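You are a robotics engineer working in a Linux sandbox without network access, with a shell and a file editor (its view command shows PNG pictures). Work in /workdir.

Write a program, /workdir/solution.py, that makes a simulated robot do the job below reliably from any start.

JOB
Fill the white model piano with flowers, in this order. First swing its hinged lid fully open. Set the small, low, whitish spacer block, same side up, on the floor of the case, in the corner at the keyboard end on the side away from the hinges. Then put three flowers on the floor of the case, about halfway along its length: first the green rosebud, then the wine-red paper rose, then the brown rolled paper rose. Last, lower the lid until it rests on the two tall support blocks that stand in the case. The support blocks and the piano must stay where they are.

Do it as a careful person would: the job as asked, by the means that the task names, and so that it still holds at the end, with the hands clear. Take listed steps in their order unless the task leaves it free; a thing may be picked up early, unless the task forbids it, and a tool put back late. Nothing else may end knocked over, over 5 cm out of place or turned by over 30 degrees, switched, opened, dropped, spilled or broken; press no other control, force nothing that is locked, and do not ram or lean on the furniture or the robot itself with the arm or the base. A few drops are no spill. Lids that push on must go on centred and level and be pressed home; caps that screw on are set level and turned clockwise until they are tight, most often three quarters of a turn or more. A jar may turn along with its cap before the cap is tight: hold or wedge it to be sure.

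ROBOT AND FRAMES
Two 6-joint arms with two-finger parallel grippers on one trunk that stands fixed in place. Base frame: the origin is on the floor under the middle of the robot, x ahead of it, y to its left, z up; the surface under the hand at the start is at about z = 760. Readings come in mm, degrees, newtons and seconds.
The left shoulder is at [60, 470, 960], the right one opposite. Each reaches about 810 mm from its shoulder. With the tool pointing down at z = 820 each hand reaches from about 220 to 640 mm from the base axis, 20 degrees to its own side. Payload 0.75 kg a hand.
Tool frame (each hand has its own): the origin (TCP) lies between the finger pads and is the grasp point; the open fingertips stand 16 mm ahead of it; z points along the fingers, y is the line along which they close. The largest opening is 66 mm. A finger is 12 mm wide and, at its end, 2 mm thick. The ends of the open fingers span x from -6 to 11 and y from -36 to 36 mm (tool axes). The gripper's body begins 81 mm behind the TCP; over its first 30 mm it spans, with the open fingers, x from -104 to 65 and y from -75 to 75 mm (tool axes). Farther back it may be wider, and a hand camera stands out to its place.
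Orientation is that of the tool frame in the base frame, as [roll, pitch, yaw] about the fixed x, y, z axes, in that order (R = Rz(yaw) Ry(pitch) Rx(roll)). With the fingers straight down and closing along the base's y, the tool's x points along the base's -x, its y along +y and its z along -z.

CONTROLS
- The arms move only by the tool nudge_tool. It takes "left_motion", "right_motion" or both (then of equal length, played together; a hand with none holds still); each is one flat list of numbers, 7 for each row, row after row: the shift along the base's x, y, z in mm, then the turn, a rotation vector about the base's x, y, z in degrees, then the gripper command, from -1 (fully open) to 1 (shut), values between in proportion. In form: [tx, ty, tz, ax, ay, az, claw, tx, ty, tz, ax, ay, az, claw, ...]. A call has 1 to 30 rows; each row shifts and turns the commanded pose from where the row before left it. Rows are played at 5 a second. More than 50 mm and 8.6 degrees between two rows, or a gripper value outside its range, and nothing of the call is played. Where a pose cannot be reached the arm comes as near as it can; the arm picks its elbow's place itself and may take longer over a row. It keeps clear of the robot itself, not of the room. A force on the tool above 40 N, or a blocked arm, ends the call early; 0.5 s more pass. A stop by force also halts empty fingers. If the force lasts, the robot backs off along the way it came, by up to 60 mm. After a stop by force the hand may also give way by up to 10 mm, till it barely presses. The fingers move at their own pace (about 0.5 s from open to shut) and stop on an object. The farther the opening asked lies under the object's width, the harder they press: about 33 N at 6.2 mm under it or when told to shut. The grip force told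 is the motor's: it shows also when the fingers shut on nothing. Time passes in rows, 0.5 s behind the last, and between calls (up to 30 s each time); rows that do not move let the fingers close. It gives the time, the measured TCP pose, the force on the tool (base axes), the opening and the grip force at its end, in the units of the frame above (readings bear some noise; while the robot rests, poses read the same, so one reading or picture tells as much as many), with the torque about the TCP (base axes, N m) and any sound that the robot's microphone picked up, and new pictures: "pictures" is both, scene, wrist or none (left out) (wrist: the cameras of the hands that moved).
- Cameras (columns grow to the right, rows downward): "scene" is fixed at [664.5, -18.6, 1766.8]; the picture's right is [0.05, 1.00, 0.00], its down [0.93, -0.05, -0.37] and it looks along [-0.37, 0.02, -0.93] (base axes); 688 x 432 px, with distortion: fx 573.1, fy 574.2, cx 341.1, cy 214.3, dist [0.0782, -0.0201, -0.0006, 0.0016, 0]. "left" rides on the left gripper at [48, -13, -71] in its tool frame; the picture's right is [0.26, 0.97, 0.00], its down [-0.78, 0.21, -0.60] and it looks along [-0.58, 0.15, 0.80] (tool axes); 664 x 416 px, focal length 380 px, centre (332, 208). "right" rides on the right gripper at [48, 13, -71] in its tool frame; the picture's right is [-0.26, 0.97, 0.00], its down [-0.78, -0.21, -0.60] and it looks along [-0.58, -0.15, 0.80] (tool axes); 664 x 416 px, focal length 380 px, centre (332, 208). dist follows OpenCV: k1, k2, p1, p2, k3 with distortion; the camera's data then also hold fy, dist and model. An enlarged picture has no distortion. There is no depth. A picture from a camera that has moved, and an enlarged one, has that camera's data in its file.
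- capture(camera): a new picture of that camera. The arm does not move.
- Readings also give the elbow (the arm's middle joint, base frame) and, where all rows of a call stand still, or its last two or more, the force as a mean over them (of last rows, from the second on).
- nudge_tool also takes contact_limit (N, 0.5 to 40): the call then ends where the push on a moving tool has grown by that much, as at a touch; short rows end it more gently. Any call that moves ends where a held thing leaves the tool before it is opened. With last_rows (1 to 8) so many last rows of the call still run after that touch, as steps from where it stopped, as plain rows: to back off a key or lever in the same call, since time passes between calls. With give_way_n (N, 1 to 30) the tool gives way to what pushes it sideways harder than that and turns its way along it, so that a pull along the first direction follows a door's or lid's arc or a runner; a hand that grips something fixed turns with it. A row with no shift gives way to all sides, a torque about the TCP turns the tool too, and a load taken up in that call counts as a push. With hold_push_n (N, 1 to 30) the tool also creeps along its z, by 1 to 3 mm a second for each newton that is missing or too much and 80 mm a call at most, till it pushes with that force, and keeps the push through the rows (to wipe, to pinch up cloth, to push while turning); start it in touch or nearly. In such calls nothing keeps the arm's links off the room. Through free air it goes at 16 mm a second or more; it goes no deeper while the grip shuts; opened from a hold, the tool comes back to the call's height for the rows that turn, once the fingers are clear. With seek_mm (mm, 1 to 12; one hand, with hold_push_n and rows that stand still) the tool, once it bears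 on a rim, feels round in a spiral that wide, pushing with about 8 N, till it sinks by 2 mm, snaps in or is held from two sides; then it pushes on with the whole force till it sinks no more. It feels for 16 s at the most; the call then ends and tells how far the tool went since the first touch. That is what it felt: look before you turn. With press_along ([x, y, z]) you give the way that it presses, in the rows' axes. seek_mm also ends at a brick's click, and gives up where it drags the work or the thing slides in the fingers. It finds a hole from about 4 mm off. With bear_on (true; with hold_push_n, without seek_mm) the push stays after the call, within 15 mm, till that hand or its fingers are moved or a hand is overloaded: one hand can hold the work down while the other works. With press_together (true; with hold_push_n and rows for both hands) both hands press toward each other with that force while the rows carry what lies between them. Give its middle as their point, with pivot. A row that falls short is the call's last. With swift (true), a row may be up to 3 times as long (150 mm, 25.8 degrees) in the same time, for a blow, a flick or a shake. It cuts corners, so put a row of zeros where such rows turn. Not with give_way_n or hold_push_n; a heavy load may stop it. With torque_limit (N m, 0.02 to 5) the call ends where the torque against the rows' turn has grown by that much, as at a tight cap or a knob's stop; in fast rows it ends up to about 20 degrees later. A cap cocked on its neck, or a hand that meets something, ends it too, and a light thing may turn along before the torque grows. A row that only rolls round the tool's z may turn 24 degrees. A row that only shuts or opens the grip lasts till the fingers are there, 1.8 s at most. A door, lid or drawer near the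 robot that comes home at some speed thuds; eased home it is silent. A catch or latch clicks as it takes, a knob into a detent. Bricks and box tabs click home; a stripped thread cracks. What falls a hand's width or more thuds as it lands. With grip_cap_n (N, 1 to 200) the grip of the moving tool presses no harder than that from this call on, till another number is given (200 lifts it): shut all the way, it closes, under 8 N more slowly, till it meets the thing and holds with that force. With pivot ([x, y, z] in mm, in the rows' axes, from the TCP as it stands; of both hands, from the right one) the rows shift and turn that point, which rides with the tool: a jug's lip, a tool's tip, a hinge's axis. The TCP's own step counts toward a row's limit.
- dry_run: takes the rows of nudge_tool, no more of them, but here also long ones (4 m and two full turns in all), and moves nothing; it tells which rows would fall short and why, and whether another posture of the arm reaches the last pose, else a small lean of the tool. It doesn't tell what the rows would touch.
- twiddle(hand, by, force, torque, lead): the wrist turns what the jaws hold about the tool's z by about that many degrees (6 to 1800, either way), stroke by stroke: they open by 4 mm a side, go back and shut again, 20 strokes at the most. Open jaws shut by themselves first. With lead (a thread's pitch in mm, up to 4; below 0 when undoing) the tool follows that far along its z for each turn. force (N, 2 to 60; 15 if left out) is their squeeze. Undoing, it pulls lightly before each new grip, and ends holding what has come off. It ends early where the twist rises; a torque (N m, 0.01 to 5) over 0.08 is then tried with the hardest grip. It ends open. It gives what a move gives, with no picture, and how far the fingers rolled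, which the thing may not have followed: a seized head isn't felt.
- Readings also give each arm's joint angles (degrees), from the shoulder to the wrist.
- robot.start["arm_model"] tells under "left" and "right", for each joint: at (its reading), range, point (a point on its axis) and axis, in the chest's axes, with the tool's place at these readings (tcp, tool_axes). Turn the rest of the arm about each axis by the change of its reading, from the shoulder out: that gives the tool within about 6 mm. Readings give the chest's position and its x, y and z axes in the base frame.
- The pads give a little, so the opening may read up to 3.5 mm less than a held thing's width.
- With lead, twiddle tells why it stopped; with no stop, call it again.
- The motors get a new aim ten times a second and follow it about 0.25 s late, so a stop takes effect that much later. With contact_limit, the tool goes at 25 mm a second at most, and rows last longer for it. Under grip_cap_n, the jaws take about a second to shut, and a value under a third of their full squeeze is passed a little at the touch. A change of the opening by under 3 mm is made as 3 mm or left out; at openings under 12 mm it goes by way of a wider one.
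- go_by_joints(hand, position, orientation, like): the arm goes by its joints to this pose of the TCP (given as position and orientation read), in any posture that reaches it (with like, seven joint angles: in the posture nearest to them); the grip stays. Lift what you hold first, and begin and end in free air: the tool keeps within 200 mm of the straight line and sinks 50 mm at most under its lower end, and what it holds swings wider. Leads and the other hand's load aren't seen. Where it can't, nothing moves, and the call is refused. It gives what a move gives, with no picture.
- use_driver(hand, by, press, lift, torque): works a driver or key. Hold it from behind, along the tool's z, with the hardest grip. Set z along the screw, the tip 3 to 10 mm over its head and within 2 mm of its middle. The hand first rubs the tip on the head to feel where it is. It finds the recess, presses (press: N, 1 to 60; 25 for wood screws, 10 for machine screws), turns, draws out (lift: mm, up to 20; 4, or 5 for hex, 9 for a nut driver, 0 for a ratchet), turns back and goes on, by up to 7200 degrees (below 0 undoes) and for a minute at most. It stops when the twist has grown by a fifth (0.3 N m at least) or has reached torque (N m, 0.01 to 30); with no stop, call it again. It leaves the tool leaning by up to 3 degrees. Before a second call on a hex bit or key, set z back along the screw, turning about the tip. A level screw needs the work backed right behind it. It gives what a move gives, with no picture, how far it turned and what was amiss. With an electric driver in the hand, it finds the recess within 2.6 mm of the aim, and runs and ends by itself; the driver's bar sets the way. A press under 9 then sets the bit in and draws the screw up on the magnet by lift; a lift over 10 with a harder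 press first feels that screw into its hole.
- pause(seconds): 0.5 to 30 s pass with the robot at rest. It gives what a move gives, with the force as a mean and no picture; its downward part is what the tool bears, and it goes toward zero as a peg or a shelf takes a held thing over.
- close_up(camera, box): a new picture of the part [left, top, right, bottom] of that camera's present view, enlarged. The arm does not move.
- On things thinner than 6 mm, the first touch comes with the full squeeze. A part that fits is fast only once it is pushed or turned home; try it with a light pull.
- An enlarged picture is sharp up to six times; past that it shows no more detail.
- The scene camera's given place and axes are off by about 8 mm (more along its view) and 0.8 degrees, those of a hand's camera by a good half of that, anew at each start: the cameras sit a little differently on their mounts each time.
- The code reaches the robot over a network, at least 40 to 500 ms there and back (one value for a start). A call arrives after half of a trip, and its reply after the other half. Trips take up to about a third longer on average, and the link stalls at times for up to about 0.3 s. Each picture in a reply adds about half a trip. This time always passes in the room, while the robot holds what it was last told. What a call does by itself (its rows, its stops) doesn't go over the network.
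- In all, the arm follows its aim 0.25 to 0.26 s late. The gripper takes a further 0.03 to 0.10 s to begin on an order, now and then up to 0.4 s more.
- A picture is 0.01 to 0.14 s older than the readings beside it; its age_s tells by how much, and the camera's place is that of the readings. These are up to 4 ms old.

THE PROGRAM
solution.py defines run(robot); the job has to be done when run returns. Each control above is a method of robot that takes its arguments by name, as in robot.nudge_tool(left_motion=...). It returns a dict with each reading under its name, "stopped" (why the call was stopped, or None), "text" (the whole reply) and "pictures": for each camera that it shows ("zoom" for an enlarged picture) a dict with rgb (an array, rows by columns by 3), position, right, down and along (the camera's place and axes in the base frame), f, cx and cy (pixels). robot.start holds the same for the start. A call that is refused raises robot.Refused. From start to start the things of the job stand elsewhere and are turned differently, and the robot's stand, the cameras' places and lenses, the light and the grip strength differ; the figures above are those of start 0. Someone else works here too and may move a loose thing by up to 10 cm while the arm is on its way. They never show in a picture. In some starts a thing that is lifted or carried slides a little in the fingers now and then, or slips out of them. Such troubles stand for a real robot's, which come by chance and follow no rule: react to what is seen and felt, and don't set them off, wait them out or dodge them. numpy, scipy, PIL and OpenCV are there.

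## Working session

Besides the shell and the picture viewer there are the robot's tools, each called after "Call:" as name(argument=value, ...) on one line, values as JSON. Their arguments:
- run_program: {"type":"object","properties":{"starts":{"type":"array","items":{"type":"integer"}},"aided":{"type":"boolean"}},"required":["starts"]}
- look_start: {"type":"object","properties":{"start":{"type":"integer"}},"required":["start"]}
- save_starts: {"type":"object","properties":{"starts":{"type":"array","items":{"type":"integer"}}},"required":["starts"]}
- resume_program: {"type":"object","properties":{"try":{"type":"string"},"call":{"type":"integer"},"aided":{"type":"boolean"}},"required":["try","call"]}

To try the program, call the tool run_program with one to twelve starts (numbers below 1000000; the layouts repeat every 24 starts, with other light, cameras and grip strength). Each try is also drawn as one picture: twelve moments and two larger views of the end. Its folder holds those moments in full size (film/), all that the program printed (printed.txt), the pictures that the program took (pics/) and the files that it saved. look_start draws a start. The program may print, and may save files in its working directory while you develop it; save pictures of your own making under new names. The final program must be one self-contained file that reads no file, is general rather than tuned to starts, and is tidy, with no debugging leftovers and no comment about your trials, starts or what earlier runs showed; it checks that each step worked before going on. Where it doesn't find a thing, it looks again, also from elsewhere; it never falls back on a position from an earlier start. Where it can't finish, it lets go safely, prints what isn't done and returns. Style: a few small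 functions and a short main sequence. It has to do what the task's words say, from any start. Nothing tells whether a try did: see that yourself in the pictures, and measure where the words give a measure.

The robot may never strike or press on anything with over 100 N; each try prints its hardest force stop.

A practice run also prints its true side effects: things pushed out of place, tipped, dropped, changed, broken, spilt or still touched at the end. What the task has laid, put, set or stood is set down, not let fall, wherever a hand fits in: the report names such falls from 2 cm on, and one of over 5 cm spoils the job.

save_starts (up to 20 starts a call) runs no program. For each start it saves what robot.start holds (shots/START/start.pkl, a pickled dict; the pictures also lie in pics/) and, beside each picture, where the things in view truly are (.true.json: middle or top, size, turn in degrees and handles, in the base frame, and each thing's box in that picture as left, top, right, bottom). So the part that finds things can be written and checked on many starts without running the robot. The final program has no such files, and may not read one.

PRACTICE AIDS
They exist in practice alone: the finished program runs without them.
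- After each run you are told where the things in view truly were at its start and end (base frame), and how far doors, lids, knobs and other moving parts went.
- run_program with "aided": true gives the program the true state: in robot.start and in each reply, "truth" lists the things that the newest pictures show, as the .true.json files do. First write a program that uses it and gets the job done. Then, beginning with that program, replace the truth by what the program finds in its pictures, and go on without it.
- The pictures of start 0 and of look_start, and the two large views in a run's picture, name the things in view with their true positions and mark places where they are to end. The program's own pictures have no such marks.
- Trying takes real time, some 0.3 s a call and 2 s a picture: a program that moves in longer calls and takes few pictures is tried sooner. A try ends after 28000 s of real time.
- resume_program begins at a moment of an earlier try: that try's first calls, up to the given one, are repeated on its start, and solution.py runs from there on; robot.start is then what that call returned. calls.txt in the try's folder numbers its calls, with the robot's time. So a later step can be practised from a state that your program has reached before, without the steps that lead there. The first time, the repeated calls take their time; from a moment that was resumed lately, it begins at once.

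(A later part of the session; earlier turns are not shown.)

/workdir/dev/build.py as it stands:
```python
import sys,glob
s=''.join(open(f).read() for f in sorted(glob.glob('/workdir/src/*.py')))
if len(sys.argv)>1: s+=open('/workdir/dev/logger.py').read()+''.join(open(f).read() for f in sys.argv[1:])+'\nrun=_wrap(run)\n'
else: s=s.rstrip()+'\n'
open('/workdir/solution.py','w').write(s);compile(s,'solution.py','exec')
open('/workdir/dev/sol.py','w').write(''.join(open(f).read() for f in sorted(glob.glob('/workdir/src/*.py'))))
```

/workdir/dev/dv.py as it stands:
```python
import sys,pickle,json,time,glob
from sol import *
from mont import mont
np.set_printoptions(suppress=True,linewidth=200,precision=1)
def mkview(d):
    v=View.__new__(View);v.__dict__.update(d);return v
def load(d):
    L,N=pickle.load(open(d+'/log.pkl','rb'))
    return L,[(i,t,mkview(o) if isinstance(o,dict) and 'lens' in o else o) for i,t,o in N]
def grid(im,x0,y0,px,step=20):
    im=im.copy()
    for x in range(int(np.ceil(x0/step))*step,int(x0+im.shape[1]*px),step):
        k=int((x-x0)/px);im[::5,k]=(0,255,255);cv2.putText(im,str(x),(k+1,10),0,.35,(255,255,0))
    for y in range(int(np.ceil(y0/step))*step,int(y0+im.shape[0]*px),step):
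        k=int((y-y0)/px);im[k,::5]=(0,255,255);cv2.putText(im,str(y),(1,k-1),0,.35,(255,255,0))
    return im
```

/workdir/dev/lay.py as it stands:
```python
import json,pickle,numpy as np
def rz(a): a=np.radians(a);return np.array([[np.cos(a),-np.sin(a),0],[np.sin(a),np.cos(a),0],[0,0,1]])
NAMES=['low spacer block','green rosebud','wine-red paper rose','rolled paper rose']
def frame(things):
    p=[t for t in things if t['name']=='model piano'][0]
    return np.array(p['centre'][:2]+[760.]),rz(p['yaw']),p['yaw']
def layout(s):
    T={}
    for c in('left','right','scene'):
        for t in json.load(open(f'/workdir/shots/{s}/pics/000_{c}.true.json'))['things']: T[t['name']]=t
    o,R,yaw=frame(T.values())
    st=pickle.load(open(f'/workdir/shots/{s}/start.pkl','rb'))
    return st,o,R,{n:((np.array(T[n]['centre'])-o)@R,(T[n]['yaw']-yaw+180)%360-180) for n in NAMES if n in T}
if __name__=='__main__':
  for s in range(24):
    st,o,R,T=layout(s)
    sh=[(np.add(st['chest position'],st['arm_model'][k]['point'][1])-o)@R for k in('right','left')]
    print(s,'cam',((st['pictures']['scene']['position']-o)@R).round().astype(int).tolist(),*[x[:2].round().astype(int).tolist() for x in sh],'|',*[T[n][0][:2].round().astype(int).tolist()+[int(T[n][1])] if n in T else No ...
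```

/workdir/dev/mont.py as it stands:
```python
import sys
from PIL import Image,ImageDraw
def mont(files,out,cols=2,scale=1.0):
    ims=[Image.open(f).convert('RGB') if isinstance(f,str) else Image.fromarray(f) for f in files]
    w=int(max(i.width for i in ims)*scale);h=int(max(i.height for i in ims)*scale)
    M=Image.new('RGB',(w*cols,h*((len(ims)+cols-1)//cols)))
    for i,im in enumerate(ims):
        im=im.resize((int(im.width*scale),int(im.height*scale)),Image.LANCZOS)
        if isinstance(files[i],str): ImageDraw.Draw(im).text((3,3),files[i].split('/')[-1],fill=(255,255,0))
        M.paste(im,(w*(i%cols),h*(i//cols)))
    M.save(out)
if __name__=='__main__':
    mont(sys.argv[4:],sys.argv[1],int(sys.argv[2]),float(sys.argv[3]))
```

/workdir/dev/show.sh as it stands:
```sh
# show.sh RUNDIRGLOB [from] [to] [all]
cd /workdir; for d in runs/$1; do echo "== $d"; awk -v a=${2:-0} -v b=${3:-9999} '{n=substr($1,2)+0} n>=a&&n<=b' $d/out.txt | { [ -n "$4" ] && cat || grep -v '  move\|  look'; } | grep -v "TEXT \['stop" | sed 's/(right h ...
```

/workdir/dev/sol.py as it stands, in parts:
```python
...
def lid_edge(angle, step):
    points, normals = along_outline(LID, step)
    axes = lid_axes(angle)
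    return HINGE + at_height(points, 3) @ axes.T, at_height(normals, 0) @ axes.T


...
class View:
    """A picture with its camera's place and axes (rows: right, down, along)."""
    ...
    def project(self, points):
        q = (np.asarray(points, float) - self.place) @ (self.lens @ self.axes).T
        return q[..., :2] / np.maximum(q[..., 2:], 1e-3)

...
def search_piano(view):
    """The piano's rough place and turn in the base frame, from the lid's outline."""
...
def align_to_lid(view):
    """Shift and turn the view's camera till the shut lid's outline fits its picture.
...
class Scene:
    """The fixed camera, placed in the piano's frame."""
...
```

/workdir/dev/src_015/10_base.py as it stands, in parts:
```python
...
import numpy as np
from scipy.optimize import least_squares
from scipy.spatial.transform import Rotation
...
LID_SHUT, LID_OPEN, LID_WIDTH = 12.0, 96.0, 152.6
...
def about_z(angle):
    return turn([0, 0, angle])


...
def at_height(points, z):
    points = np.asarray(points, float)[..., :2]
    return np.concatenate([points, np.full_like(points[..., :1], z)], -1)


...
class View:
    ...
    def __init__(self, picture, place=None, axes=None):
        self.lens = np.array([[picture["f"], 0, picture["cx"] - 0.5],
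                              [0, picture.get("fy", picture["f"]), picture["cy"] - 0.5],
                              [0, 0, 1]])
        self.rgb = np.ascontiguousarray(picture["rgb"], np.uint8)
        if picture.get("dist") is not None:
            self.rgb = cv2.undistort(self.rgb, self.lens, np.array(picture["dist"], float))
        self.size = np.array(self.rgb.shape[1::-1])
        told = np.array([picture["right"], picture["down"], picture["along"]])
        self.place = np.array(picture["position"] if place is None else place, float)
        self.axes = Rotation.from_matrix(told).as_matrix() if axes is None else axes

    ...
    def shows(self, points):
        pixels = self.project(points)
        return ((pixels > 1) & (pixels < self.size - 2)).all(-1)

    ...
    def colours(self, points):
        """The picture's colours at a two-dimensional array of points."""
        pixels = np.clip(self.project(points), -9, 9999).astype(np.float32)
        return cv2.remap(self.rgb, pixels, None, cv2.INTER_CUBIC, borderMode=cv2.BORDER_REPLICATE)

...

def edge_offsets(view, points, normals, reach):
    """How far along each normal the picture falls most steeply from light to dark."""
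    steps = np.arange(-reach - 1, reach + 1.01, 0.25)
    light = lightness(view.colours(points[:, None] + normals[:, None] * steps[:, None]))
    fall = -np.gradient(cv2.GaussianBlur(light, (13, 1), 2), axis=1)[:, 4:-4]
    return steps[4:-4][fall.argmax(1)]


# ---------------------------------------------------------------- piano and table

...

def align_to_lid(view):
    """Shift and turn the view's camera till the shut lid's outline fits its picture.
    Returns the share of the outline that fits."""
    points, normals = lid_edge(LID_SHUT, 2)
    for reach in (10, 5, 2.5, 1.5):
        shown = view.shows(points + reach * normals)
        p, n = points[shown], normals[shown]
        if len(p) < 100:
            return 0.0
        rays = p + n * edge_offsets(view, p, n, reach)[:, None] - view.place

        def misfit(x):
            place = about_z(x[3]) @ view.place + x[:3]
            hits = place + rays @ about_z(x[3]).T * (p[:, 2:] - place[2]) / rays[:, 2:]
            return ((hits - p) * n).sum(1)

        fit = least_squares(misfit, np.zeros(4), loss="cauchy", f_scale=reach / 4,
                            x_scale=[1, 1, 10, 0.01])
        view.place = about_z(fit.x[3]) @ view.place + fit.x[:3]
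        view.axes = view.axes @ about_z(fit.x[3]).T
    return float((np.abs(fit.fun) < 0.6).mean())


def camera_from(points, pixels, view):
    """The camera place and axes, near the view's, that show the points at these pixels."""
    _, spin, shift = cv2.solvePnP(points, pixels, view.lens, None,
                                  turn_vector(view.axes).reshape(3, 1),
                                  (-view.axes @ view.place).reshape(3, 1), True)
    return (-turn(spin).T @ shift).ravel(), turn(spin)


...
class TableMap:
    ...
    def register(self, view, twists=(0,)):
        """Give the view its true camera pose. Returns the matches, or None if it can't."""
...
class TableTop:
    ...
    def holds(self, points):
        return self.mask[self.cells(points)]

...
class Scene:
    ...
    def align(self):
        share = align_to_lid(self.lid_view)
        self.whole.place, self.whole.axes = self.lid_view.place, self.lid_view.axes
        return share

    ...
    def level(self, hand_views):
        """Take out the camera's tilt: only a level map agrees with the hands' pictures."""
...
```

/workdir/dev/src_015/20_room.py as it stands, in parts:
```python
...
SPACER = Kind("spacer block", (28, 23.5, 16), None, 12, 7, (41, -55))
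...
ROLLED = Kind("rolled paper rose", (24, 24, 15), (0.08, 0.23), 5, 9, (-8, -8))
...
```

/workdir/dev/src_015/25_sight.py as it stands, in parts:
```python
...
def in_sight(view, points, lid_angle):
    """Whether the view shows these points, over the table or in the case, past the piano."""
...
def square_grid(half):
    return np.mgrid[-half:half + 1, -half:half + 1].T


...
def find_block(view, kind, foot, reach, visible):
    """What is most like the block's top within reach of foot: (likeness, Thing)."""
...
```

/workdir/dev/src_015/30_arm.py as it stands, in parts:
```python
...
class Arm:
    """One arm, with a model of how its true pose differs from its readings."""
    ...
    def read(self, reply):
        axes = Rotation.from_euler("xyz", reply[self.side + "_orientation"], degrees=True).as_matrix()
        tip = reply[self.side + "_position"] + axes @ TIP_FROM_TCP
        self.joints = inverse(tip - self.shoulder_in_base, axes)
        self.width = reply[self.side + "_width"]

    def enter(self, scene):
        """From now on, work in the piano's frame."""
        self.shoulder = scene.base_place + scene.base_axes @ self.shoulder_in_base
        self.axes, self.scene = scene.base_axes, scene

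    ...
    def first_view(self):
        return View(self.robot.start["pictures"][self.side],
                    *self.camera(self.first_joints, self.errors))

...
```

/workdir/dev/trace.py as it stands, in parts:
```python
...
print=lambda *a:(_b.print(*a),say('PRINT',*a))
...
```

View /workdir/view/a.png

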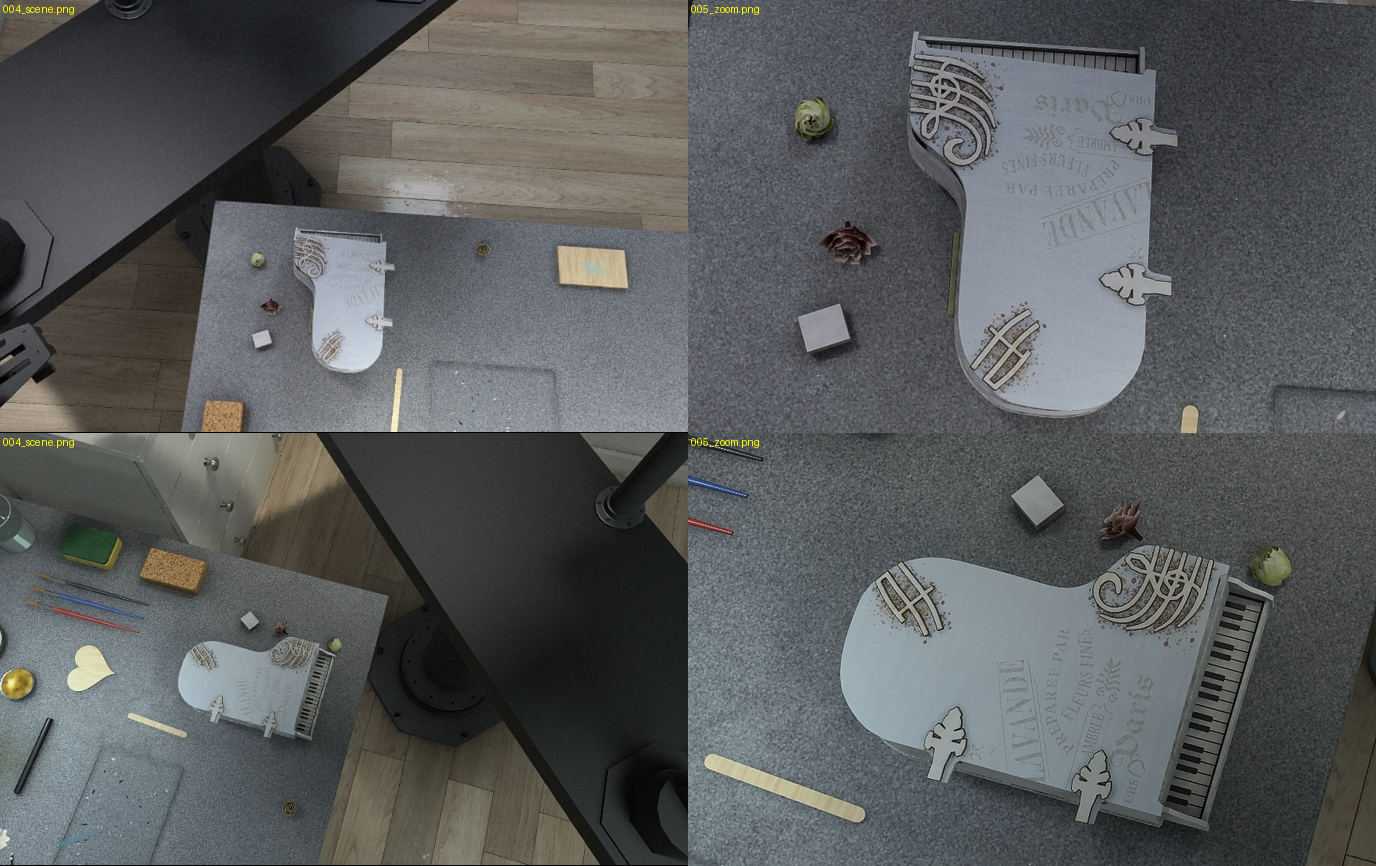

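```bash
cd /workdir/dev; cat > e1.py <<'E'
"""replay Scene() from a log; frame error against truth"""
from dv import *
import sol
class Replay:
    def __init__(s,L): s.L=L;s.start=L[0][2];s.i=0
    def nxt(s,n):
        while s.L[s.i][0]!=n: s.i+=1
        s.i+=1;return s.L[s.i-1][2]
    def capture(s,**k): return s.nxt('capture')
    def close_up(s,**k): return s.nxt('close_up')
def overlay(v,ang=12):
    im=cv2.resize(v.rgb,None,fx=2,fy=2,interpolation=cv2.INTER_CUBIC)
    for x,y in (v.project(lid_edge(ang,4)[0])*2+.5).round().astype(int): cv2.circle(im,(x,y),1,(255,0,0),-1)
    return im
if __name__=='__main__':
  ims=[]
  for d in sorted(glob.glob('../runs/01[45]_*')):
    L,N=load(d);r=Replay(L)
    w=View(r.capture()['pictures']['scene']);tp,ta=w.place,w.axes
    o,ax=search_piano(w);v=View(r.close_up()['pictures']['zoom'],(tp-o)@ax,ta@ax)
    p=[t for t in L[0][2]['truth'] if t['name']=='model piano'][0]
    p0=v.place.copy();sh=align_to_lid(v)
    print(d[8:],'coarse',o[:2]-p['centre'][:2],round(np.degrees(np.arctan2(ax[1,0],ax[0,0]))),'share %.2f'%sh,'cam',v.place,'moved',v.place-p0)
    if d.endswith(('t4','t5')): ims.append(overlay(v))
  mont(ims,'../view/a.png',1,.9)
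E
python3 e1.py
```

```text
014_start1 coarse [ 12. -17.] -135 share 0.80 cam [-18.6 -13.8 981.2] moved [ 2.9 -0.  -7.4]
014_start2 coarse [ 2.  -5.5] -135 share 0.77 cam [211.   27.2 977.9] moved [ -4.6   3.2 -19.3]
015_start10 coarse [-18.   -9.5] -135 share 0.80 cam [ -31.5   -6.4 1041.6] moved [ 1.1 -0.2  1.6]
015_start12 coarse [-5.5  5.5] -135 share 0.87 cam [ 76.8  74.2 997.1] moved [ 1.2 -1.1 -1.7]
015_start15 coarse [-0.5 -2. ] -135 share 0.77 cam [-96.7  23.1 957.1] moved [ 1.3 -0.1 -6.1]
015_start16 coarse [-3.  -4.5] -135 share 0.85 cam [ -25.6 -210.3 1043.6] moved [-0.5  0.2  0. ]
015_start22 coarse [-0.5 -9.5] -135 share 0.80 cam [-178.9  -95.  1004.1] moved [  5.3   1.1 -19.8]
015_start4 coarse [-30.5 -14.5] -135 share 0.44 cam [ -20.   179.8 1009.7] moved [  3.   -0.8 -13. ]
015_start5 coarse [-0.5 -3. ] -135 share 0.82 cam [-179.5 -198.1  988.2] moved [ 3.5 -0.3 -4.7]
015_start7 coarse [-5.5  5.5] -135 share 0.81 cam [-67.3  43.9 984.5] moved [ 1.2  0.2 -1.7]
015_start8 coarse [ 9.5 -4.5] -135 share 0.82 cam [ -50.4  -87.3 1373. ] moved [  1.6   0.8 -16.5]
015_start9 coarse [7.  5.5] -135 share 0.82 cam [-242.  -192.9 1001.7] moved [  7.1   2.8 -17.7]
```

View /workdir/view/a.png

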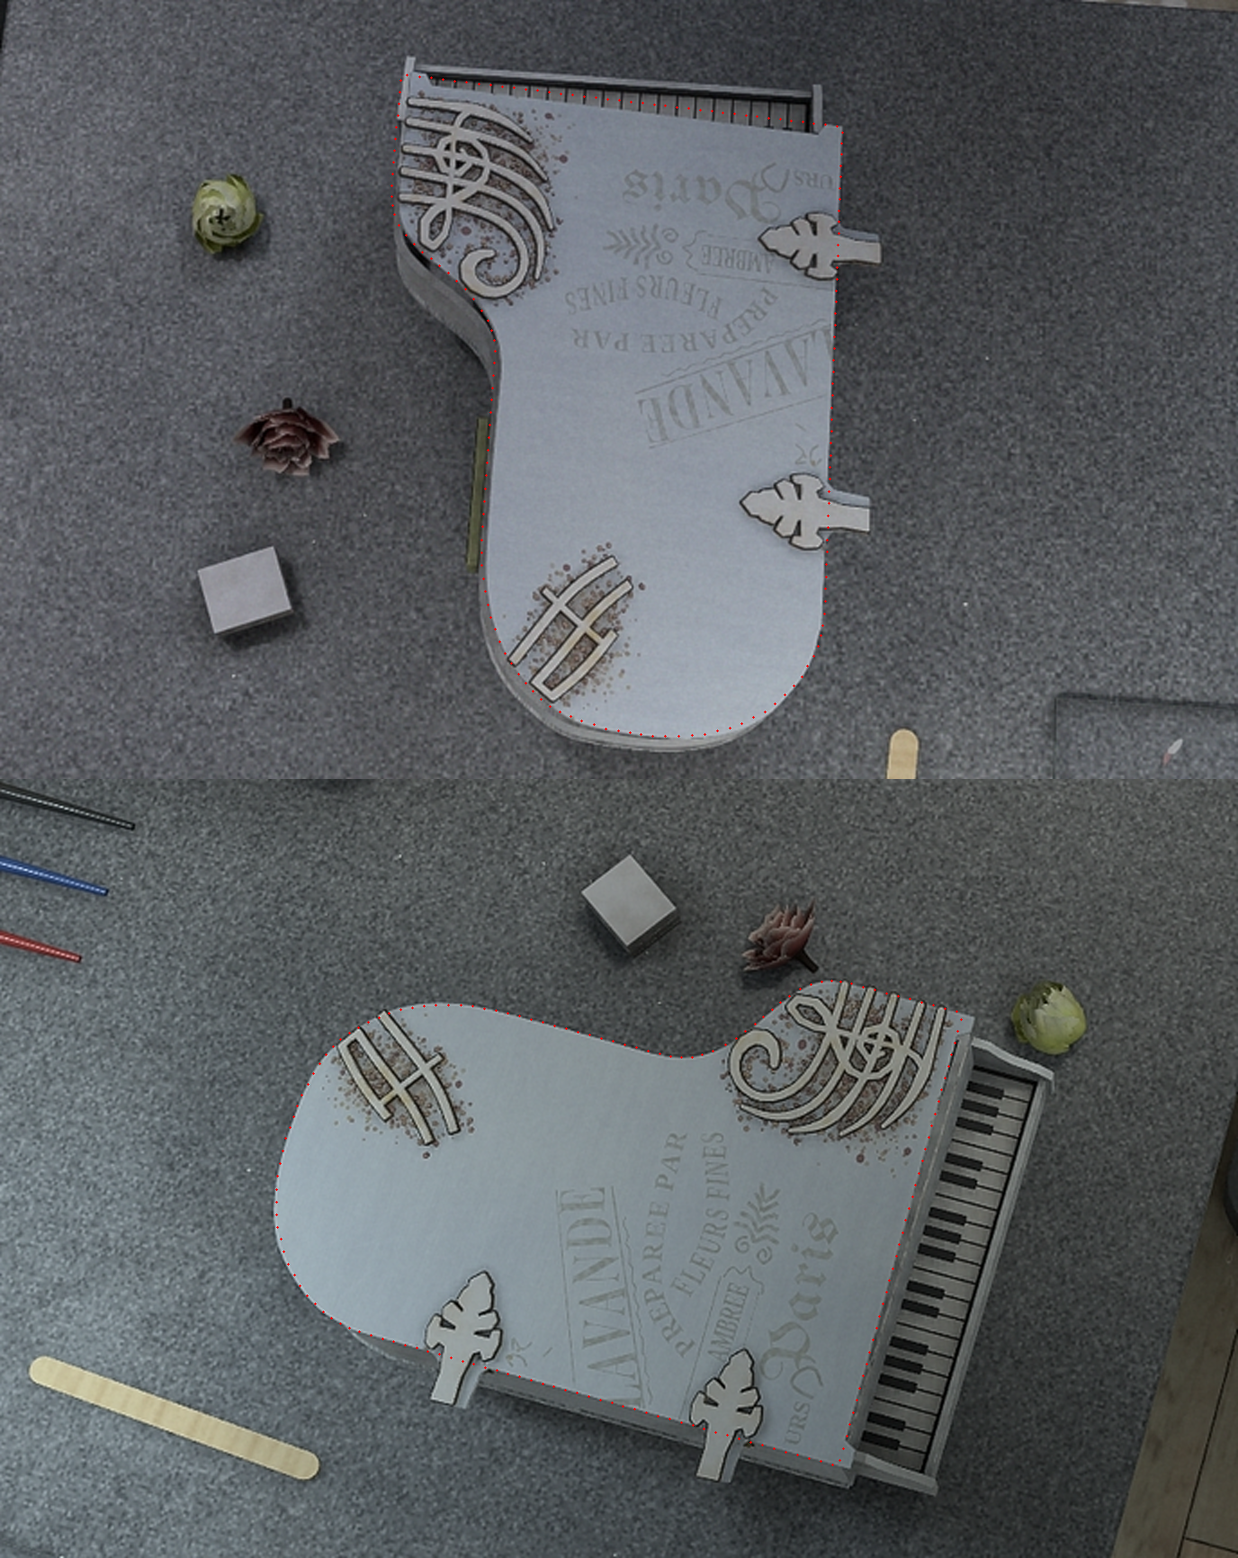

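```bash
cd /workdir/dev; cat > e2.py <<'E'
from e1 import *
from lay import NAMES,rz
for d in sorted(glob.glob('../runs/01[45]_*')):
    L,N=load(d);r=Replay(L)
    try: sc=Scene(r)
    except Trouble: continue
    A=[Arm(r,k) for k in('right','left')]
    for a in A:a.enter(sc)
    p=[t for t in L[0][2]['truth'] if t['name']=='model piano'][0]
    t=[t for t in L[0][2]['truth'] if t['name']==NAMES[0]][0]
    tr=at_height((np.array(t['centre'])-p['centre'])@rz(p['yaw']),0)
    def err():
        v=[v for v in sc.tiles if v.shows(tr+at_height(25*square_grid(1),0)).all()][0]
        return (find_block(v,SPACER,tr,12,lambda p:np.ones(p.shape[:-1],bool))[1].foot-tr)[:2]
    e0=err();c0=sc.whole.place.copy()
    n=[];
    for a in A:
        v=a.first_view();m=sc.table.register(v,(0,-4,4,-8,8));n.append(m and (len(m[0]),np.ptp(m[0],axis=0)[:2].astype(int).tolist()))
    sc.level([a.first_view() for a in A])
    print(d[8:],'spacer err before',e0,'after',err(),'cam moved',sc.whole.place-c0,n)
E
python3 e2.py; cd ..; bash dev/show.sh 015_start5 20 69 all | cut -c1-150
```

```text
014_start1 spacer err before [-1.3  0.8] after [-1.6 -0.8] cam moved [ 1.3 11.6 -0.4] [(171, [431, 378]), (112, [486, 252])]
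014_start2 spacer err before [-2.6 -1.5] after [-2.9 -1.1] cam moved [ 2.6 -7.3 -1.4] [(221, [468, 450]), (210, [630, 342])]
015_start10 spacer err before [0.2 0.7] after [-0.9  0.6] cam moved [ 9.6  0.7 -0.6] [(152, [414, 377]), (204, [611, 270])]
015_start12 spacer err before [-0.7 -0. ] after [-1.1  0.3] cam moved [ 2.9 -4.  -0.4] [(148, [432, 324]), (120, [450, 252])]
015_start15 spacer err before [0.3 1. ] after [-0.4  0.6] cam moved [2.5 2.  0.1] [(146, [414, 413]), (94, [414, 288])]
015_start16 spacer err before [-0.2  1. ] after [-0.2  1. ] cam moved [ 2.   0.5 -0. ] [(131, [378, 396]), (109, [557, 359])]
015_start22 spacer err before [1.4 0.5] after [0. 0.] cam moved [10.3  2.8  1.9] [(156, [288, 396]), (143, [414, 323])]
015_start5 spacer err before [-0.4  0.3] after [-3.   5.8] cam moved [ 13.    6.7 -24.1] [(168, [468, 468]), (158, [486, 486])]
015_start7 spacer err before [-1.   1.5] after [-0.7  0.9] cam moved [-2.1  6.4 -0.5] [(144, [414, 414]), (108, [504, 287])]
015_start8 spacer err before [-1.1  0.2] after [-0.6  0.3] cam moved [-2.8  1.3  0.5] [(233, [485, 486]), (208, [540, 449])]
015_start9 spacer err before [-2.7  1.4] after [-0.7 -0.1] cam moved [-12.4   8.5  -0.3] [(100, [451, 432]), (202, [540, 486])]
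== runs/015_start5
[22] survey -> None (15s)
[22] find spacer -> [111. 66.1 0. ] 57 T [113.8 60.1 8. ] tilt 0
[22] find green -> [113.3 -95. 0. ] 55 T [ 113.1 -106.1 13. ] tilt 0
[22] find wine-r -> [113.6 7.3 0. ] -22 T [116. -0. 14.] tilt 0
[22] find rolled -> [-179.2 -106.8 0. ] -46 T [-187.4 -109.6 8. ] tilt 0
[22] look left True cam surprise [ -9.1 16.3 -13.9] tip [ 78.4 -253.1 321.9] moved [-10.6 12.1 -14.2] res [ 0. -0. -0.]
[23] move left 11 to [-186. -149.8 193.2] err [-1.1 2.7 -1.4] q [-30. 28. 65. -0. 68. -3.] F [12.2, -6.8, 4.8] w 66.0
[24] look left True cam surprise [10.7 2.7 6.6] tip [-177.5 -144.7 198.7] moved [9.7 2.6 7.1] res [-0.1 0. -0.1]
[25] move left 7 to [-220.2 -136.1 154.5] err [-0.6 -3.5 -0.9] q [-21. 38. 57. -13. 72. 54.] F [-9.4, 3.0, -2.8] w 66.0
[26] look left True cam surprise [ 3.5 -0.6 -1.1] tip [-218.4 -141.9 152.8] moved [ 2.6 -2.4 -1.1] res [-0.3 0. 0. ]
[26] find_mount left -> True
[26] plan -> [-179.2 -106.8 0. ] yaw 29 lean -15 open 44 room 18.0
[27] move left 21 to [-189. -112.2 49.4] err [-1. 0.2 2.5] q [-24. 54. 48. -16. 73. -96.] F [-19.4, 8.2, -1.8] w 44.0
[28] look left True cam surprise [ 4.6 -6.1 0.9] tip [-186.4 -113.8 52.8] moved [ 3.7 -1.9 0.7] res [-0.2 0.4 -0.5]
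[28] match rolled -> 1.00 [-179.4 -107.2 0. ] -48 T [-187.4 -109.6 8. ] tilt 0
[29] move left 3 to [-185.3 -110.5 33. ] err [-0.2 3.1 -0.9] q [-24. 57. 46. -16. 72. -96.] F [-10.3, 5.4, -2.0] w 44.0
[30] move left 1 to [-185.3 -110.5 33. ] err [ 2.1 -2.9 -6.3] q [-24. 57. 47. -16. 72. -96.] F [-10.4, 5.0, -3.7] w 44.0
[31] move left 1 to [-185.3 -110.5 33. ] err [-0.8 3.6 3.4] q [-24. 57. 45. -16. 72. -96.] F [13.8, -6.1, -1.1] w 44.0
[32] move left 5 to [-179.4 -107.2 7.9] err [ 0.5 -1.2 1.8] q [-25. 59. 47. -16. 69. -96.] F [-1.2, 0.0, -1.0] w 44.0
[33] move left 1 to [-179. -107. 5.9] err [ 0.9 0.3 -0.2] q [-25. 59. 47. -17. 69. -96.] F [15.3, -7.3, -0.7] w 44.0
[35] move left 4 to [-179. -107. 25.9] err [-0.5 -2. -4.4] q [-25. 58. 46. -16. 71. -96.] F [6.1, -1.6, -3.4] w 22.4
[35] best_release left rolled -15 31.40 -> [ 80. -145. 0.] yaw 90 lean -15 open 31 room 9.0
[37] move left 50 to [ 80. -144.2 29.7] err [-0.4 0.7 2.9] q [-59. 37. 86. 4. 40. 161.] F [-3.0, 3.8, -2.8] w 22.4
[38] move left 2 to [ 80. -144.2 19.7] err [-0.1 0.9 3.5] q [-59. 38. 86. 4. 38. 160.] F [-4.3, 9.2, -2.2] w 22.4
[39] move left 1 to [ 80. -144.2 19.7] err [-0.1 1.7 0.3] q [-59. 38. 86. 4. 38. 160.] F [1.2, -1.5, -0.6] w 22.4
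[40] move left 2 to [ 80. -144.2 10.7] err [-0.5 2.4 1.2] q [-59. 39. 86. 5. 37. 160.] F [3.3, -5.1, -2.2] w 22.4
[41] move left 1 to [ 80. -144.2 9.7] err [-0.3 -0.6 0.2] q [-59. 39. 86. 4. 37. 160.] F [-2.3, 2.7, 0.1] w 22.4
[42] move left 2 to [ 80. -144.2 4.7] err [1.2 0.3 1.6] q [-59. 39. 86. 4. 36. 161.] F [-2.0, 2.1, -0.8] w 22.4
[44] move left 7 to [ 80. -144.2 49.7] err [ 0.8 0.9 -1.3] q [-59. 35. 85. 4. 42. 161.] F [5.1, -9.7, -1.1] w 31.2
[44] bring_near rolled -> None
[46] move left 32 to [-195.5 -458.7 322. ] err [1. 0.1 2.9] q [ -5. -10. 90. 0. 100. -6.] F [1.9, -1.5, 2.0] w 31.2
[46] look right True cam surprise [ 2.5 12.8 -14.2] tip [235.1 -50.1 325.8] moved [ -1.7 15.8 -11.4] res [-0. -0. 0.]
[47] move right 10 to [165. 30. 200.] err [-0.5 0.3 0.6] q [38. 23. 71. 3. 86. 7.] F [7.5, 7.2, 3.5] w 66.0
[48] look right True cam surprise [-2.5 -2.1 3.6] tip [161.6 27.9 204.2] moved [-3. -2.5 3.8] res [ 0. 0. -0.1]
[49] move right 7 to [165. 30. 160.] err [ 1.8 0. -0.8] q [38. 24. 79. 3. 77. 51.] F [5.8, 5.2, 1.4] w 66.0
[50] look right True cam surprise [-0.6 -3.1 1. ] tip [165.2 27.9 159.8] moved [-1.6 -2.2 0.6] res [ 0.1 0.3 -0.3]
[50] find_mount right -> True
[52] move right 9 to [ 80.7 -64. 152.6] err [ 0.1 1.7 -1.1] q [ 50. 18. 99. -6. 25. 108.] F [2.2, 1.5, -2.3] w 52.0
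[53] move right 3 to [ 65.3 -64. 132.9] err [ 0.7 0.6 -0.8] q [ 50. 22. 97. -7. 24. 109.] F [-1.7, -2.6, -3.8] w 52.0
[54] look right True cam surprise [ 1.3 -0.5 2.2] tip [ 67.8 -64.3 133.4] moved [ 1.9 -1. 1.2] res [-0. 0.1 -0.4]
[54] lid_angle_in 12.00 -> 11.75
[55] move right 1 to [ 65.3 -64. 132.9] err [ 0.1 0.2 -0.9] q [ 50. 23. 96. -8. 24. 109.] F [-5.5, -8.1, -3.9] w 52.0
[56] move right 4 to [ 40.8 -64. 127.7] err [-1.4 1.3 1.7] q [ 50. 27. 90. -7. 26. 108.] F [1.7, 3.0, 0.4] w 52.0
[58] move right 28 to [-65.3 -64. 223.8] err [0.1 0.4 1.5] q [ 49. 38. 57. -4. 37. 104.] F [-3.2, -4.6, -0.6] w 52.0
[59] look right True cam surprise [ 8.2 -0.4 -4.2] tip [-59.4 -66.7 219.1] moved [ 5.9 -3.2 -6.2] res [-0.9 -0.1 0.1]
[60] move right 25 to [-102.7 -64. 213.1] err [-2. 0.4 2.5] q [ 48. 49. 40. -4. 39. 102.] F [3.9, 3.7, 1.4] w 52.0
[61] move right 7 to [-100.9 -64. 238. ] err [ 0.4 0.3 -35.8] q [ 48. 48. 43. -4. 38. 102.] F [-7.9, -7.9, -2.3] w 52.0
[61] PRINT Trouble: the right arm was stopped: stopped in row 4 : the force on the tool passed its limit at 40 N (the readings are from after the stop
[63] move right 29 to [ 20.9 -64. 188.2] err [-0.9 0.2 -6.6] q [ 49. 26. 82. -5. 32. 105.] F [1.2, 1.0, -2.9] w 52.0
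[64] look right True cam surprise [-0.7 -0. 0.4] tip [ 19.6 -63.1 182.6] moved [-0.5 0.8 0.8] res [-0.1 0. -0.2]
[65] move right 24 to [ 39.6 -64. 133.6] err [ 0.4 -0.5 8.3] q [ 49. 26. 89. -6. 27. 107.] F [2.6, 3.6, 1.3] w 52.0
[66] TEXT ['heard: thud', 'stops so far: 1, the hardest at 40 N']
[66] move right 9 to [ 65.3 -64. 132.9] err [0.2 0.1 1.1] q [ 50. 22. 96. -8. 25. 109.] F [5.5, 6.7, -1.8] w 52.0
[67] look right True cam surprise [-1.2 0.2 1.5] tip [ 65.4 -63.6 134.8] moved [-0.2 0.3 0.7] res [ 0.3 -0.1 -0.7]
[68] move right 3 to [ 80.7 -64. 152.6] err [ 0.8 -0.4 -0.1] q [ 50. 18. 99. -8. 26. 109.] F [2.3, 2.9, -2.6] w 52.0
[68] lid_angle_in 12.00 -> 11.00
[68] free_hands -> None
```

```bash
cd /workdir; python3 - <<'E'
p='src/10_base.py';s=open(p).read()
a=s.index('def edge_offsets');b=s.index('# ---------------------------------------------------------------- piano and table')
s=s[:a]+s[b:]
a=s.index('def align_to_lid');b=s.index('def camera_from')
s=s[:a]+'''def align_to_lid(view):
    """Shift and turn the view's camera till the shut lid's outline fits its picture.
    Returns the share of the outline that lies on an edge."""
    (points, normals), steps = lid_edge(LID_SHUT, 2), np.arange(-100, 101) / 4
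    middle, rows = points.mean(0), np.arange(len(points))
    effects = np.c_[normals[:, :2], (normals * (points - middle)).sum(1), np.cross(points, normals)[:, 2]]
    for spread in np.outer((1, 0.15), (7, 7, 0.04, 0.05)):
        grey = view.colours(points[:, None] + normals[:, None] * steps[:, None]).mean(2)
        fall = -np.gradient(cv2.GaussianBlur(grey, (13, 1), 2), axis=1) / np.median(grey[:, :80])
        edges = np.tanh(np.sqrt(fall.clip(0) / 0.03))

        def under(x):
            return map_coordinates(edges, [rows, 100 - 4 * effects @ x], order=1)

        x = differential_evolution(lambda x: -under(x).mean(), np.c_[-spread, spread],
                                   strategy="rand1bin", popsize=25, tol=1e-3, seed=0, polish=False).x
        view.place = about_z(x[3]) @ (view.place + x[2] * (view.place - middle)) + at_height(x, 0)
        view.axes = view.axes @ about_z(x[3]).T
    return (under(x) > 0.35).mean()


'''+s[b:]
s=s.replace("from scipy.optimize import least_squares","from scipy.ndimage import map_coordinates\nfrom scipy.optimize import differential_evolution, least_squares")
open(p,'w').write(s)
E
python3 dev/build.py dev/trace.py; cd dev; cat > e2.py <<'E'
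from e1 import *
from lay import NAMES,rz
for d in sorted(glob.glob('../runs/'+sys.argv[1])):
    L,N=load(d);r=Replay(L)
    try: sc=Scene(r)
    except Exception as e: print(d,repr(e));continue
    A=[Arm(r,k) for k in('right','left')]
    for a in A:a.enter(sc)
    T={t['name']:t for t in L[0][2]['truth']};p=T['model piano']
    def err(k,n):
        tr=at_height((np.array(T[n]['centre'])-p['centre'])@rz(p['yaw']),0)
        v=[v for v in sc.tiles if v.shows(tr+at_height(25*square_grid(1),0)).all()]
        f=v and (find_block if k is SPACER else find_flower)(v[0],k,tr,12,lambda p:in_sight(v[0],p,12)&sc.top.holds(p))[1]
        return f and (f.foot-tr)[:2]
    c0=sc.whole.place.copy()
    sc.level([a.first_view() for a in A]);t=time.time();sh=sc.align()
    print(d[8:],'share %.2f'%sh,'spacer',err(SPACER,NAMES[0]),'rolled',err(ROLLED,NAMES[3]),'cam moved',sc.whole.place-c0,'height-told %.0f'%(sc.whole.place[2]+760-L[0][2]['pictures']['scene']['position'][2]),'%.1fs'%(time.time()-t))
E
OMP_NUM_THREADS=1 python3 e2.py '01[45]_*'
```

```text
014_start1 share 0.76 spacer [-1.6 -0.8] rolled [-1.6 -0.3] cam moved [ 1.3 11.6 -0.2] height-told -7 0.4s
014_start2 share 0.90 spacer [-2.  -0.6] rolled [-0.6 -0.7] cam moved [ 3.6 -5.2  0.5] height-told -15 0.3s
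015_start10 share 0.91 spacer [-1.1 -0.1] rolled [-1.5  1.2] cam moved [ 9.4  0.7 -0.3] height-told 1 0.4s
015_start12 share 0.91 spacer [-0.7 -0. ] rolled [ 0.  -1.1] cam moved [ 2.8 -4.2 -0.2] height-told -1 0.4s
015_start15 share 0.76 spacer [-0.4  0.6] rolled [-0.2 -1.1] cam moved [ 2.5  1.8 -0.2] height-told -5 0.4s
015_start16 share 0.90 spacer [-0.3  1. ] rolled [-0.2  0.6] cam moved [3.  0.8 0.8] height-told -0 0.4s
015_start22 share 0.91 spacer [0. 0.] rolled [1.1 1.2] cam moved [10.8  1.1  2.3] height-told -18 0.4s
015_start4 share 0.88 spacer [-0.2  0.4] rolled [] cam moved [ 22.8 -11.    3. ] height-told 3 0.4s
015_start5 share 0.91 spacer [-0.4  0.3] rolled [-1.7  0.3] cam moved [0.9 1.7 0.8] height-told -4 0.4s
015_start7 share 0.79 spacer [-0.7  0.9] rolled [-0.7 -1.3] cam moved [-2.2  6.3 -0.2] height-told -2 0.4s
015_start8 share 0.91 spacer [-0.6  0.3] rolled [1.3 0.5] cam moved [-2.9  1.1  0.7] height-told -16 0.3s
015_start9 share 0.92 spacer [-1.1  0.2] rolled [0.4 1.6] cam moved [-11.9   8.1   0.2] height-told -18 0.4s
```

```bash
cd /workdir/dev; cat > g1.py <<'E'
"""per call: width, grip force, true place of a thing: g1.py RUN idx from to"""
from dv import *
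from lay import NAMES,rz
d=glob.glob('../runs/'+sys.argv[1])[0];L,N=load(d);n=NAMES[int(sys.argv[2])]
p=[t for t in L[0][2]['truth'] if t['name']=='model piano'][0]
M={}
for l in open(d+'/out.txt'):
    if '  move' in l:
        a=[np.array(x.split(']')[0].split(),float) for x in l.split('[')[2:4]];M[int(l[1:l.index(']')])]=a[0]+a[1]
for i in range(int(sys.argv[3]),int(sys.argv[4])+1):
    c,k,r=L[i];s='left' if 'left_motion' in k else 'right'
    t=[t for t in r.get('truth') or [] if t['name']==n]
    print(i,c[:5],len(k.get(s+'_motion',[]))//7,r.get('time'),'w',r.get(s+'_width'),'f',r.get(s+'_grasp_force'),M.get(i,''),*(['T',(np.array(t[0]['centre'])-[*p['centre'][:2],760])@rz(p['yaw']),t[0]['yaw']+135,t[0]['tilt']] if t else []),(r.get('stopped') or '')[:18])
E
python3 g1.py 015_start5 1 103 128 | grep -v close; python3 g1.py 015_start5 2 150 204 | grep -v close; bash show.sh 015_start8 | grep -B4 -A4 PRINT
```

```text
103 nudge 1 255.2 w 45.6 f 0.1  T [ 113.1 -106.1   13. ] 150.0 0 
104 nudge 6 258.0 w 45.6 f 0.1 [124.5 -99.5  33.3] T [ 113.1 -106.1   13. ] 150.0 0 
105 nudge 5 259.7 w 45.6 f 0.0 [127.  -97.8  31. ] T [ 113.1 -106.1   13. ] 150.0 0 
106 nudge 9 262.2 w 45.6 f 0.0 [114.7 -96.7  10. ] T [ 113.1 -106.1   13. ] 150.0 0 
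107 nudge 5 263.9 w 45.6 f 0.0 [111.2 -93.2   7.7] T [ 113.1 -106.1   13. ] 150.0 0 
108 nudge 5 267.2 w 20.2 f 3.1  T [ 113.8 -103.9   13. ] 149.0 0 
109 nudge 7 269.3 w 20.2 f 2.7 [113.6 -94.2  25.1] T [ 116.  -104.7   31. ] 148.0 1 
110 nudge 30 276.2 w 19.0 f 3.7  T [182.4 -18.4 108. ] 282.0 49 
111 nudge 23 278.3 w 0.0 f 0.1 [187.2  -7.5 113.4] T [145.  -10.6  13. ] 233.0 67 stopped in row 4 (
112 nudge 2 279.6 w 12.0 f 0.1  T [145.  -10.6  13. ] 233.0 67 
113 nudge 7 281.7 w 12.0 f 0.1 [198.7  -5.4 138.9] T [145.  -10.6  13. ] 233.0 67 
114 nudge 15 285.4 w 12.0 f 0.1 [394.4 183.9 329.2] T [145.  -10.6  13. ] 233.0 67 
117 nudge 30 293.6 w 46.0 f 0.0  T [145.  -10.6  13. ] 233.0 67 
118 nudge 4 295.1 w 46.0 f 0.2 [161.2  -8.6  44. ] T [145.  -10.6  13. ] 233.0 67 
119 nudge 1 296.0 w 46.0 f 0.0  T [145.  -10.6  13. ] 233.0 67 
120 nudge 6 299.0 w 46.0 f 0.1 [154.5  -6.8  32.7] T [145.  -10.6  13. ] 233.0 67 
121 nudge 9 301.5 w 46.0 f 0.2 [143.9  -2.8   9.1] T [145.  -10.6  13. ] 233.0 67 
122 nudge 5 303.2 w 46.0 f 0.1 [139.6  -1.    9.7] T [145.  -10.6  13. ] 233.0 67 
123 nudge 5 304.9 w 46.0 f 0.0 [145.   -0.3   6. ] T [145.  -10.6  13. ] 233.0 67 
124 nudge 5 306.6 w 46.0 f 0.1 [138.   -1.7  11.1] T [145.  -10.6  13. ] 233.0 67 
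125 nudge 5 310.4 w 14.4 f 3.0  T [141.4 -12.7  13. ] 227.0 72 
126 nudge 7 312.5 w 14.4 f 3.4 [144.   -0.3  24.9] T [149.2 -10.6  24. ] 226.0 71 
127 nudge 30 317.9 w 0.0 f 14.4 [143.1  22.   57.5] T [142.8  35.4  13. ] 262.0 63 stopped in row 21 
128 nudge 2 319.2 w 12.0 f 0.1  T [142.8  35.4  13. ] 262.0 63 
150 nudge 1 374.9 w 56.2 f 0.1  T [107.5  -4.2  14. ] 224.0 0 
151 nudge 6 377.7 w 56.2 f 0.1 [117.6   8.7  31.7] T [107.5  -4.2  14. ] 224.0 0 
152 nudge 9 380.2 w 56.2 f 0.1 [104.8   6.    9.7] T [107.5  -4.2  14. ] 224.0 0 
153 nudge 5 382.0 w 56.2 f 0.0 [103.    2.2   8.7] T [107.5  -4.2  14. ] 224.0 0 
154 nudge 5 383.6 w 56.2 f 0.1 [103.9   3.9   8.1] T [107.5  -4.2  14. ] 224.0 0 
155 nudge 5 388.5 w 9.2 f 4.3  T [92.6 -9.2 14. ] 277.0 1 
156 nudge 2 389.9 w 21.2 f 0.2  T [92.6 -9.2 14. ] 277.0 0 
157 nudge 7 392.0 w 21.2 f 0.1 [115.   10.3  34.5] T [92.6 -9.2 14. ] 277.0 0 
158 nudge 26 397.9 w 21.2 f 0.1 [392.7 180.4 335.3] T [92.6 -9.2 14. ] 277.0 0 
160 nudge 24 404.6 w 51.2 f 0.1 [110.7   9.8  43.7] T [92.6 -9.2 14. ] 277.0 0 
161 nudge 1 405.6 w 51.2 f 0.2  T [92.6 -9.2 14. ] 277.0 0 
162 nudge 6 408.4 w 51.2 f 0.1 [99.1  3.9 33.5] T [92.6 -9.2 14. ] 277.0 0 
163 nudge 9 410.9 w 51.2 f 0.0 [90.3 -0.6  9.2] T [92.6 -9.2 14. ] 277.0 0 
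164 nudge 5 412.6 w 51.2 f 0.0 [87.9 -3.4 10.5] T [92.6 -9.2 14. ] 277.0 0 
165 nudge 5 414.3 w 51.2 f 0.0 [88.7 -3.   9.2] T [92.6 -9.2 14. ] 277.0 0 
166 nudge 5 418.7 w 14.2 f 4.0  T [ 90.5 -11.3  14. ] 286.0 1 
167 nudge 2 420.0 w 26.2 f 0.1  T [ 91.2 -12.   14. ] 286.0 0 
168 nudge 8 422.4 w 26.2 f 0.1 [102.5   5.5  32.9] T [ 91.2 -12.   14. ] 286.0 0 
169 nudge 24 427.9 w 26.2 f 0.1 [392.5 182.3 336.2] T [ 91.2 -12.   14. ] 286.0 0 
171 nudge 24 434.6 w 51.2 f 0.1 [107.8   5.7  43.9] T [ 91.2 -12.   14. ] 286.0 0 
172 nudge 1 435.4 w 51.2 f 0.0  T [ 91.2 -12.   14. ] 286.0 0 
173 nudge 6 438.4 w 51.2 f 0.1 [100.1   2.6  32.1] T [ 91.2 -12.   14. ] 286.0 0 
174 nudge 9 440.9 w 51.2 f 0.1 [88.2 -4.7  9.5] T [ 91.2 -12.   14. ] 286.0 0 
175 nudge 5 445.2 w 14.6 f 3.7  T [ 91.2 -13.4  14. ] 285.0 2 
176 nudge 7 447.4 w 14.6 f 3.0 [88.  -5.1 26.3] T [ 89.8 -13.4  31. ] 285.0 3 
177 nudge 30 449.9 w 0.0 f 25.2 [ 97.  -10.1  34.3] T [ 87.7 -21.2  14. ] 303.0 0 stopped in row 7 (
178 nudge 2 451.3 w 12.0 f 0.0  T [ 87.7 -21.2  14. ] 303.0 0 
179 nudge 8 453.8 w 12.0 f 0.1 [109.4  -3.9  57.3] T [ 87.7 -21.2  14. ] 303.0 0 
180 nudge 18 458.1 w 12.0 f 0.1 [394.6 181.6 333.8] T [ 87.7 -21.2  14. ] 303.0 0 
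194 nudge 19 468.2 w 66.0 f 0.2 [ 87.9 -30.1 129.6] T [ 87.7 -21.2  14. ] 303.0 0 
195 nudge 1 469.1 w 66.0 f 0.0  T [ 87.7 -21.2  14. ] 303.0 0 
196 nudge 14 474.7 w 50.0 f 0.1 [106.5  -6.6  40.7] T [ 87.7 -21.2  14. ] 303.0 0 
197 nudge 1 475.6 w 50.0 f 0.0  T [ 87.7 -21.2  14. ] 303.0 0 
198 nudge 6 478.5 w 50.0 f 0.1 [98.9 -9.7 30.1] T [ 87.7 -21.2  14. ] 303.0 0 
199 nudge 9 481.0 w 50.0 f 0.1 [ 87.2 -14.6   9.3] T [ 87.7 -21.2  14. ] 303.0 0 
200 nudge 5 482.8 w 50.0 f 0.1 [ 85.4 -14.6   8.7] T [ 87.7 -21.2  14. ] 303.0 0 
201 nudge 5 486.3 w 18.8 f 2.4  T [ 87.7 -22.6  14. ] 296.0 1 
202 nudge 7 488.4 w 0.0 f 23.2 [ 85.5 -16.2  24. ] T [ 87.7 -24.   14. ] 276.0 0 stopped in row 4 (
203 nudge 2 489.7 w 12.0 f 0.0  T [ 87.7 -24.   14. ] 276.0 0 
204 nudge 8 492.0 w 12.0 f 0.1 [101.3 -10.3  44.8] T [ 87.7 -24.   14. ] 276.0 0 
[102] find green -> [-34.9 -20.7 75. ] -74 T [-33.9 -21.2 88. ] tilt 0
[102] find wine-r -> [113.9 -33.6 0. ] 11 T [116. -36.8 14. ] tilt 0
[102] plan -> [113.9 -33.6 0. ] yaw 41 lean 30 open 52 room 18.0
[104] match wine-r -> 0.94 [116.2 -32.5 0. ] 44 T [116. -36.8 14. ] tilt 0
[108] PRINT Trouble: the right arm was stopped: stopped in row 4 : the held thing left the tool
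[110] free_hands -> None
[113] find wine-r -> [106.6 -38.2 0. ] 18 T [108.9 -41. 14. ] tilt 0
[113] plan -> [106.6 -38.2 0. ] yaw 33 lean 30 open 50 room 18.0
[115] match wine-r -> 0.87 [109.7 -37.5 0. ] 40 T [108.9 -41. 14. ] tilt 0
```

```bash
cd /workdir/dev; python3 g1.py 015_start8 2 104 121 | grep -v close; python3 - <<'E'
from dv import *
ims=[]
for r,ii in(('015_start5',(103,119,150,161,197)),('015_start8',(104,115)),('014_start1',(114,)),('014_start2',(116,))):
    L,N=load('../runs/'+r);V={i:v for i,t,v in N if t=='wrist'}
    for i in ii:
        im=V[i].rgb[100:400,130:530].copy();cv2.putText(im,r[-2:]+' '+str(i),(5,25),0,.8,(255,255,0),2);ims.append(im)
mont(ims,'../view/a.png',3,1.1)
E
```

```text
104 nudge 1 232.7 w 51.8 f 0.0  T [116.  -36.8  14. ] 278.0 0 
105 nudge 6 235.4 w 51.8 f 0.0 [123.7 -26.4  34. ] T [116.  -36.8  14. ] 278.0 0 
106 nudge 9 237.7 w 51.8 f 0.0 [114.3 -34.7   8.9] T [116.  -36.8  14. ] 278.0 0 
107 nudge 5 241.3 w 18.6 f 2.6  T [111.7 -39.6  14. ] 287.0 1 
108 nudge 7 243.2 w 0.0 f 0.0 [112.3 -36.4  26.7] T [108.9 -41.   14. ] 285.0 0 stopped in row 4 (
109 nudge 2 244.3 w 12.1 f 0.1  T [108.9 -41.   14. ] 285.0 0 
110 nudge 7 246.3 w 12.1 f 0.0 [125.6 -28.   49.3] T [108.9 -41.   14. ] 285.0 0 
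111 nudge 23 251.5 w 12.1 f 0.0 [346.8 166.8 343.8] T [108.9 -41.   14. ] 285.0 0 
114 nudge 22 257.8 w 49.9 f 0.1 [122.6 -25.   44.3] T [108.9 -41.   14. ] 285.0 0 
115 nudge 1 258.6 w 49.9 f 0.1  T [108.9 -41.   14. ] 285.0 0 
116 nudge 6 261.4 w 49.9 f 0.1 [117.  -32.9  31.4] T [108.9 -41.   14. ] 285.0 0 
117 nudge 9 263.8 w 49.9 f 0.1 [105.9 -39.8   9.5] T [108.9 -41.   14. ] 285.0 0 
118 nudge 5 267.7 w 17.7 f 3.4  T [106.1 -42.4  14. ] 288.0 0 
119 nudge 7 269.8 w 17.7 f 3.3 [106.3 -40.2  27.2] T [106.8 -41.7  30. ] 288.0 0 
120 nudge 9 272.3 w 17.7 f 3.2 [109.9   0.2 132.1] T [111.   -2.1 135. ] 299.0 1 
121 nudge 1 273.1 w 17.7 f 3.3  T [111.   -2.1 135. ] 299.0 1 
```

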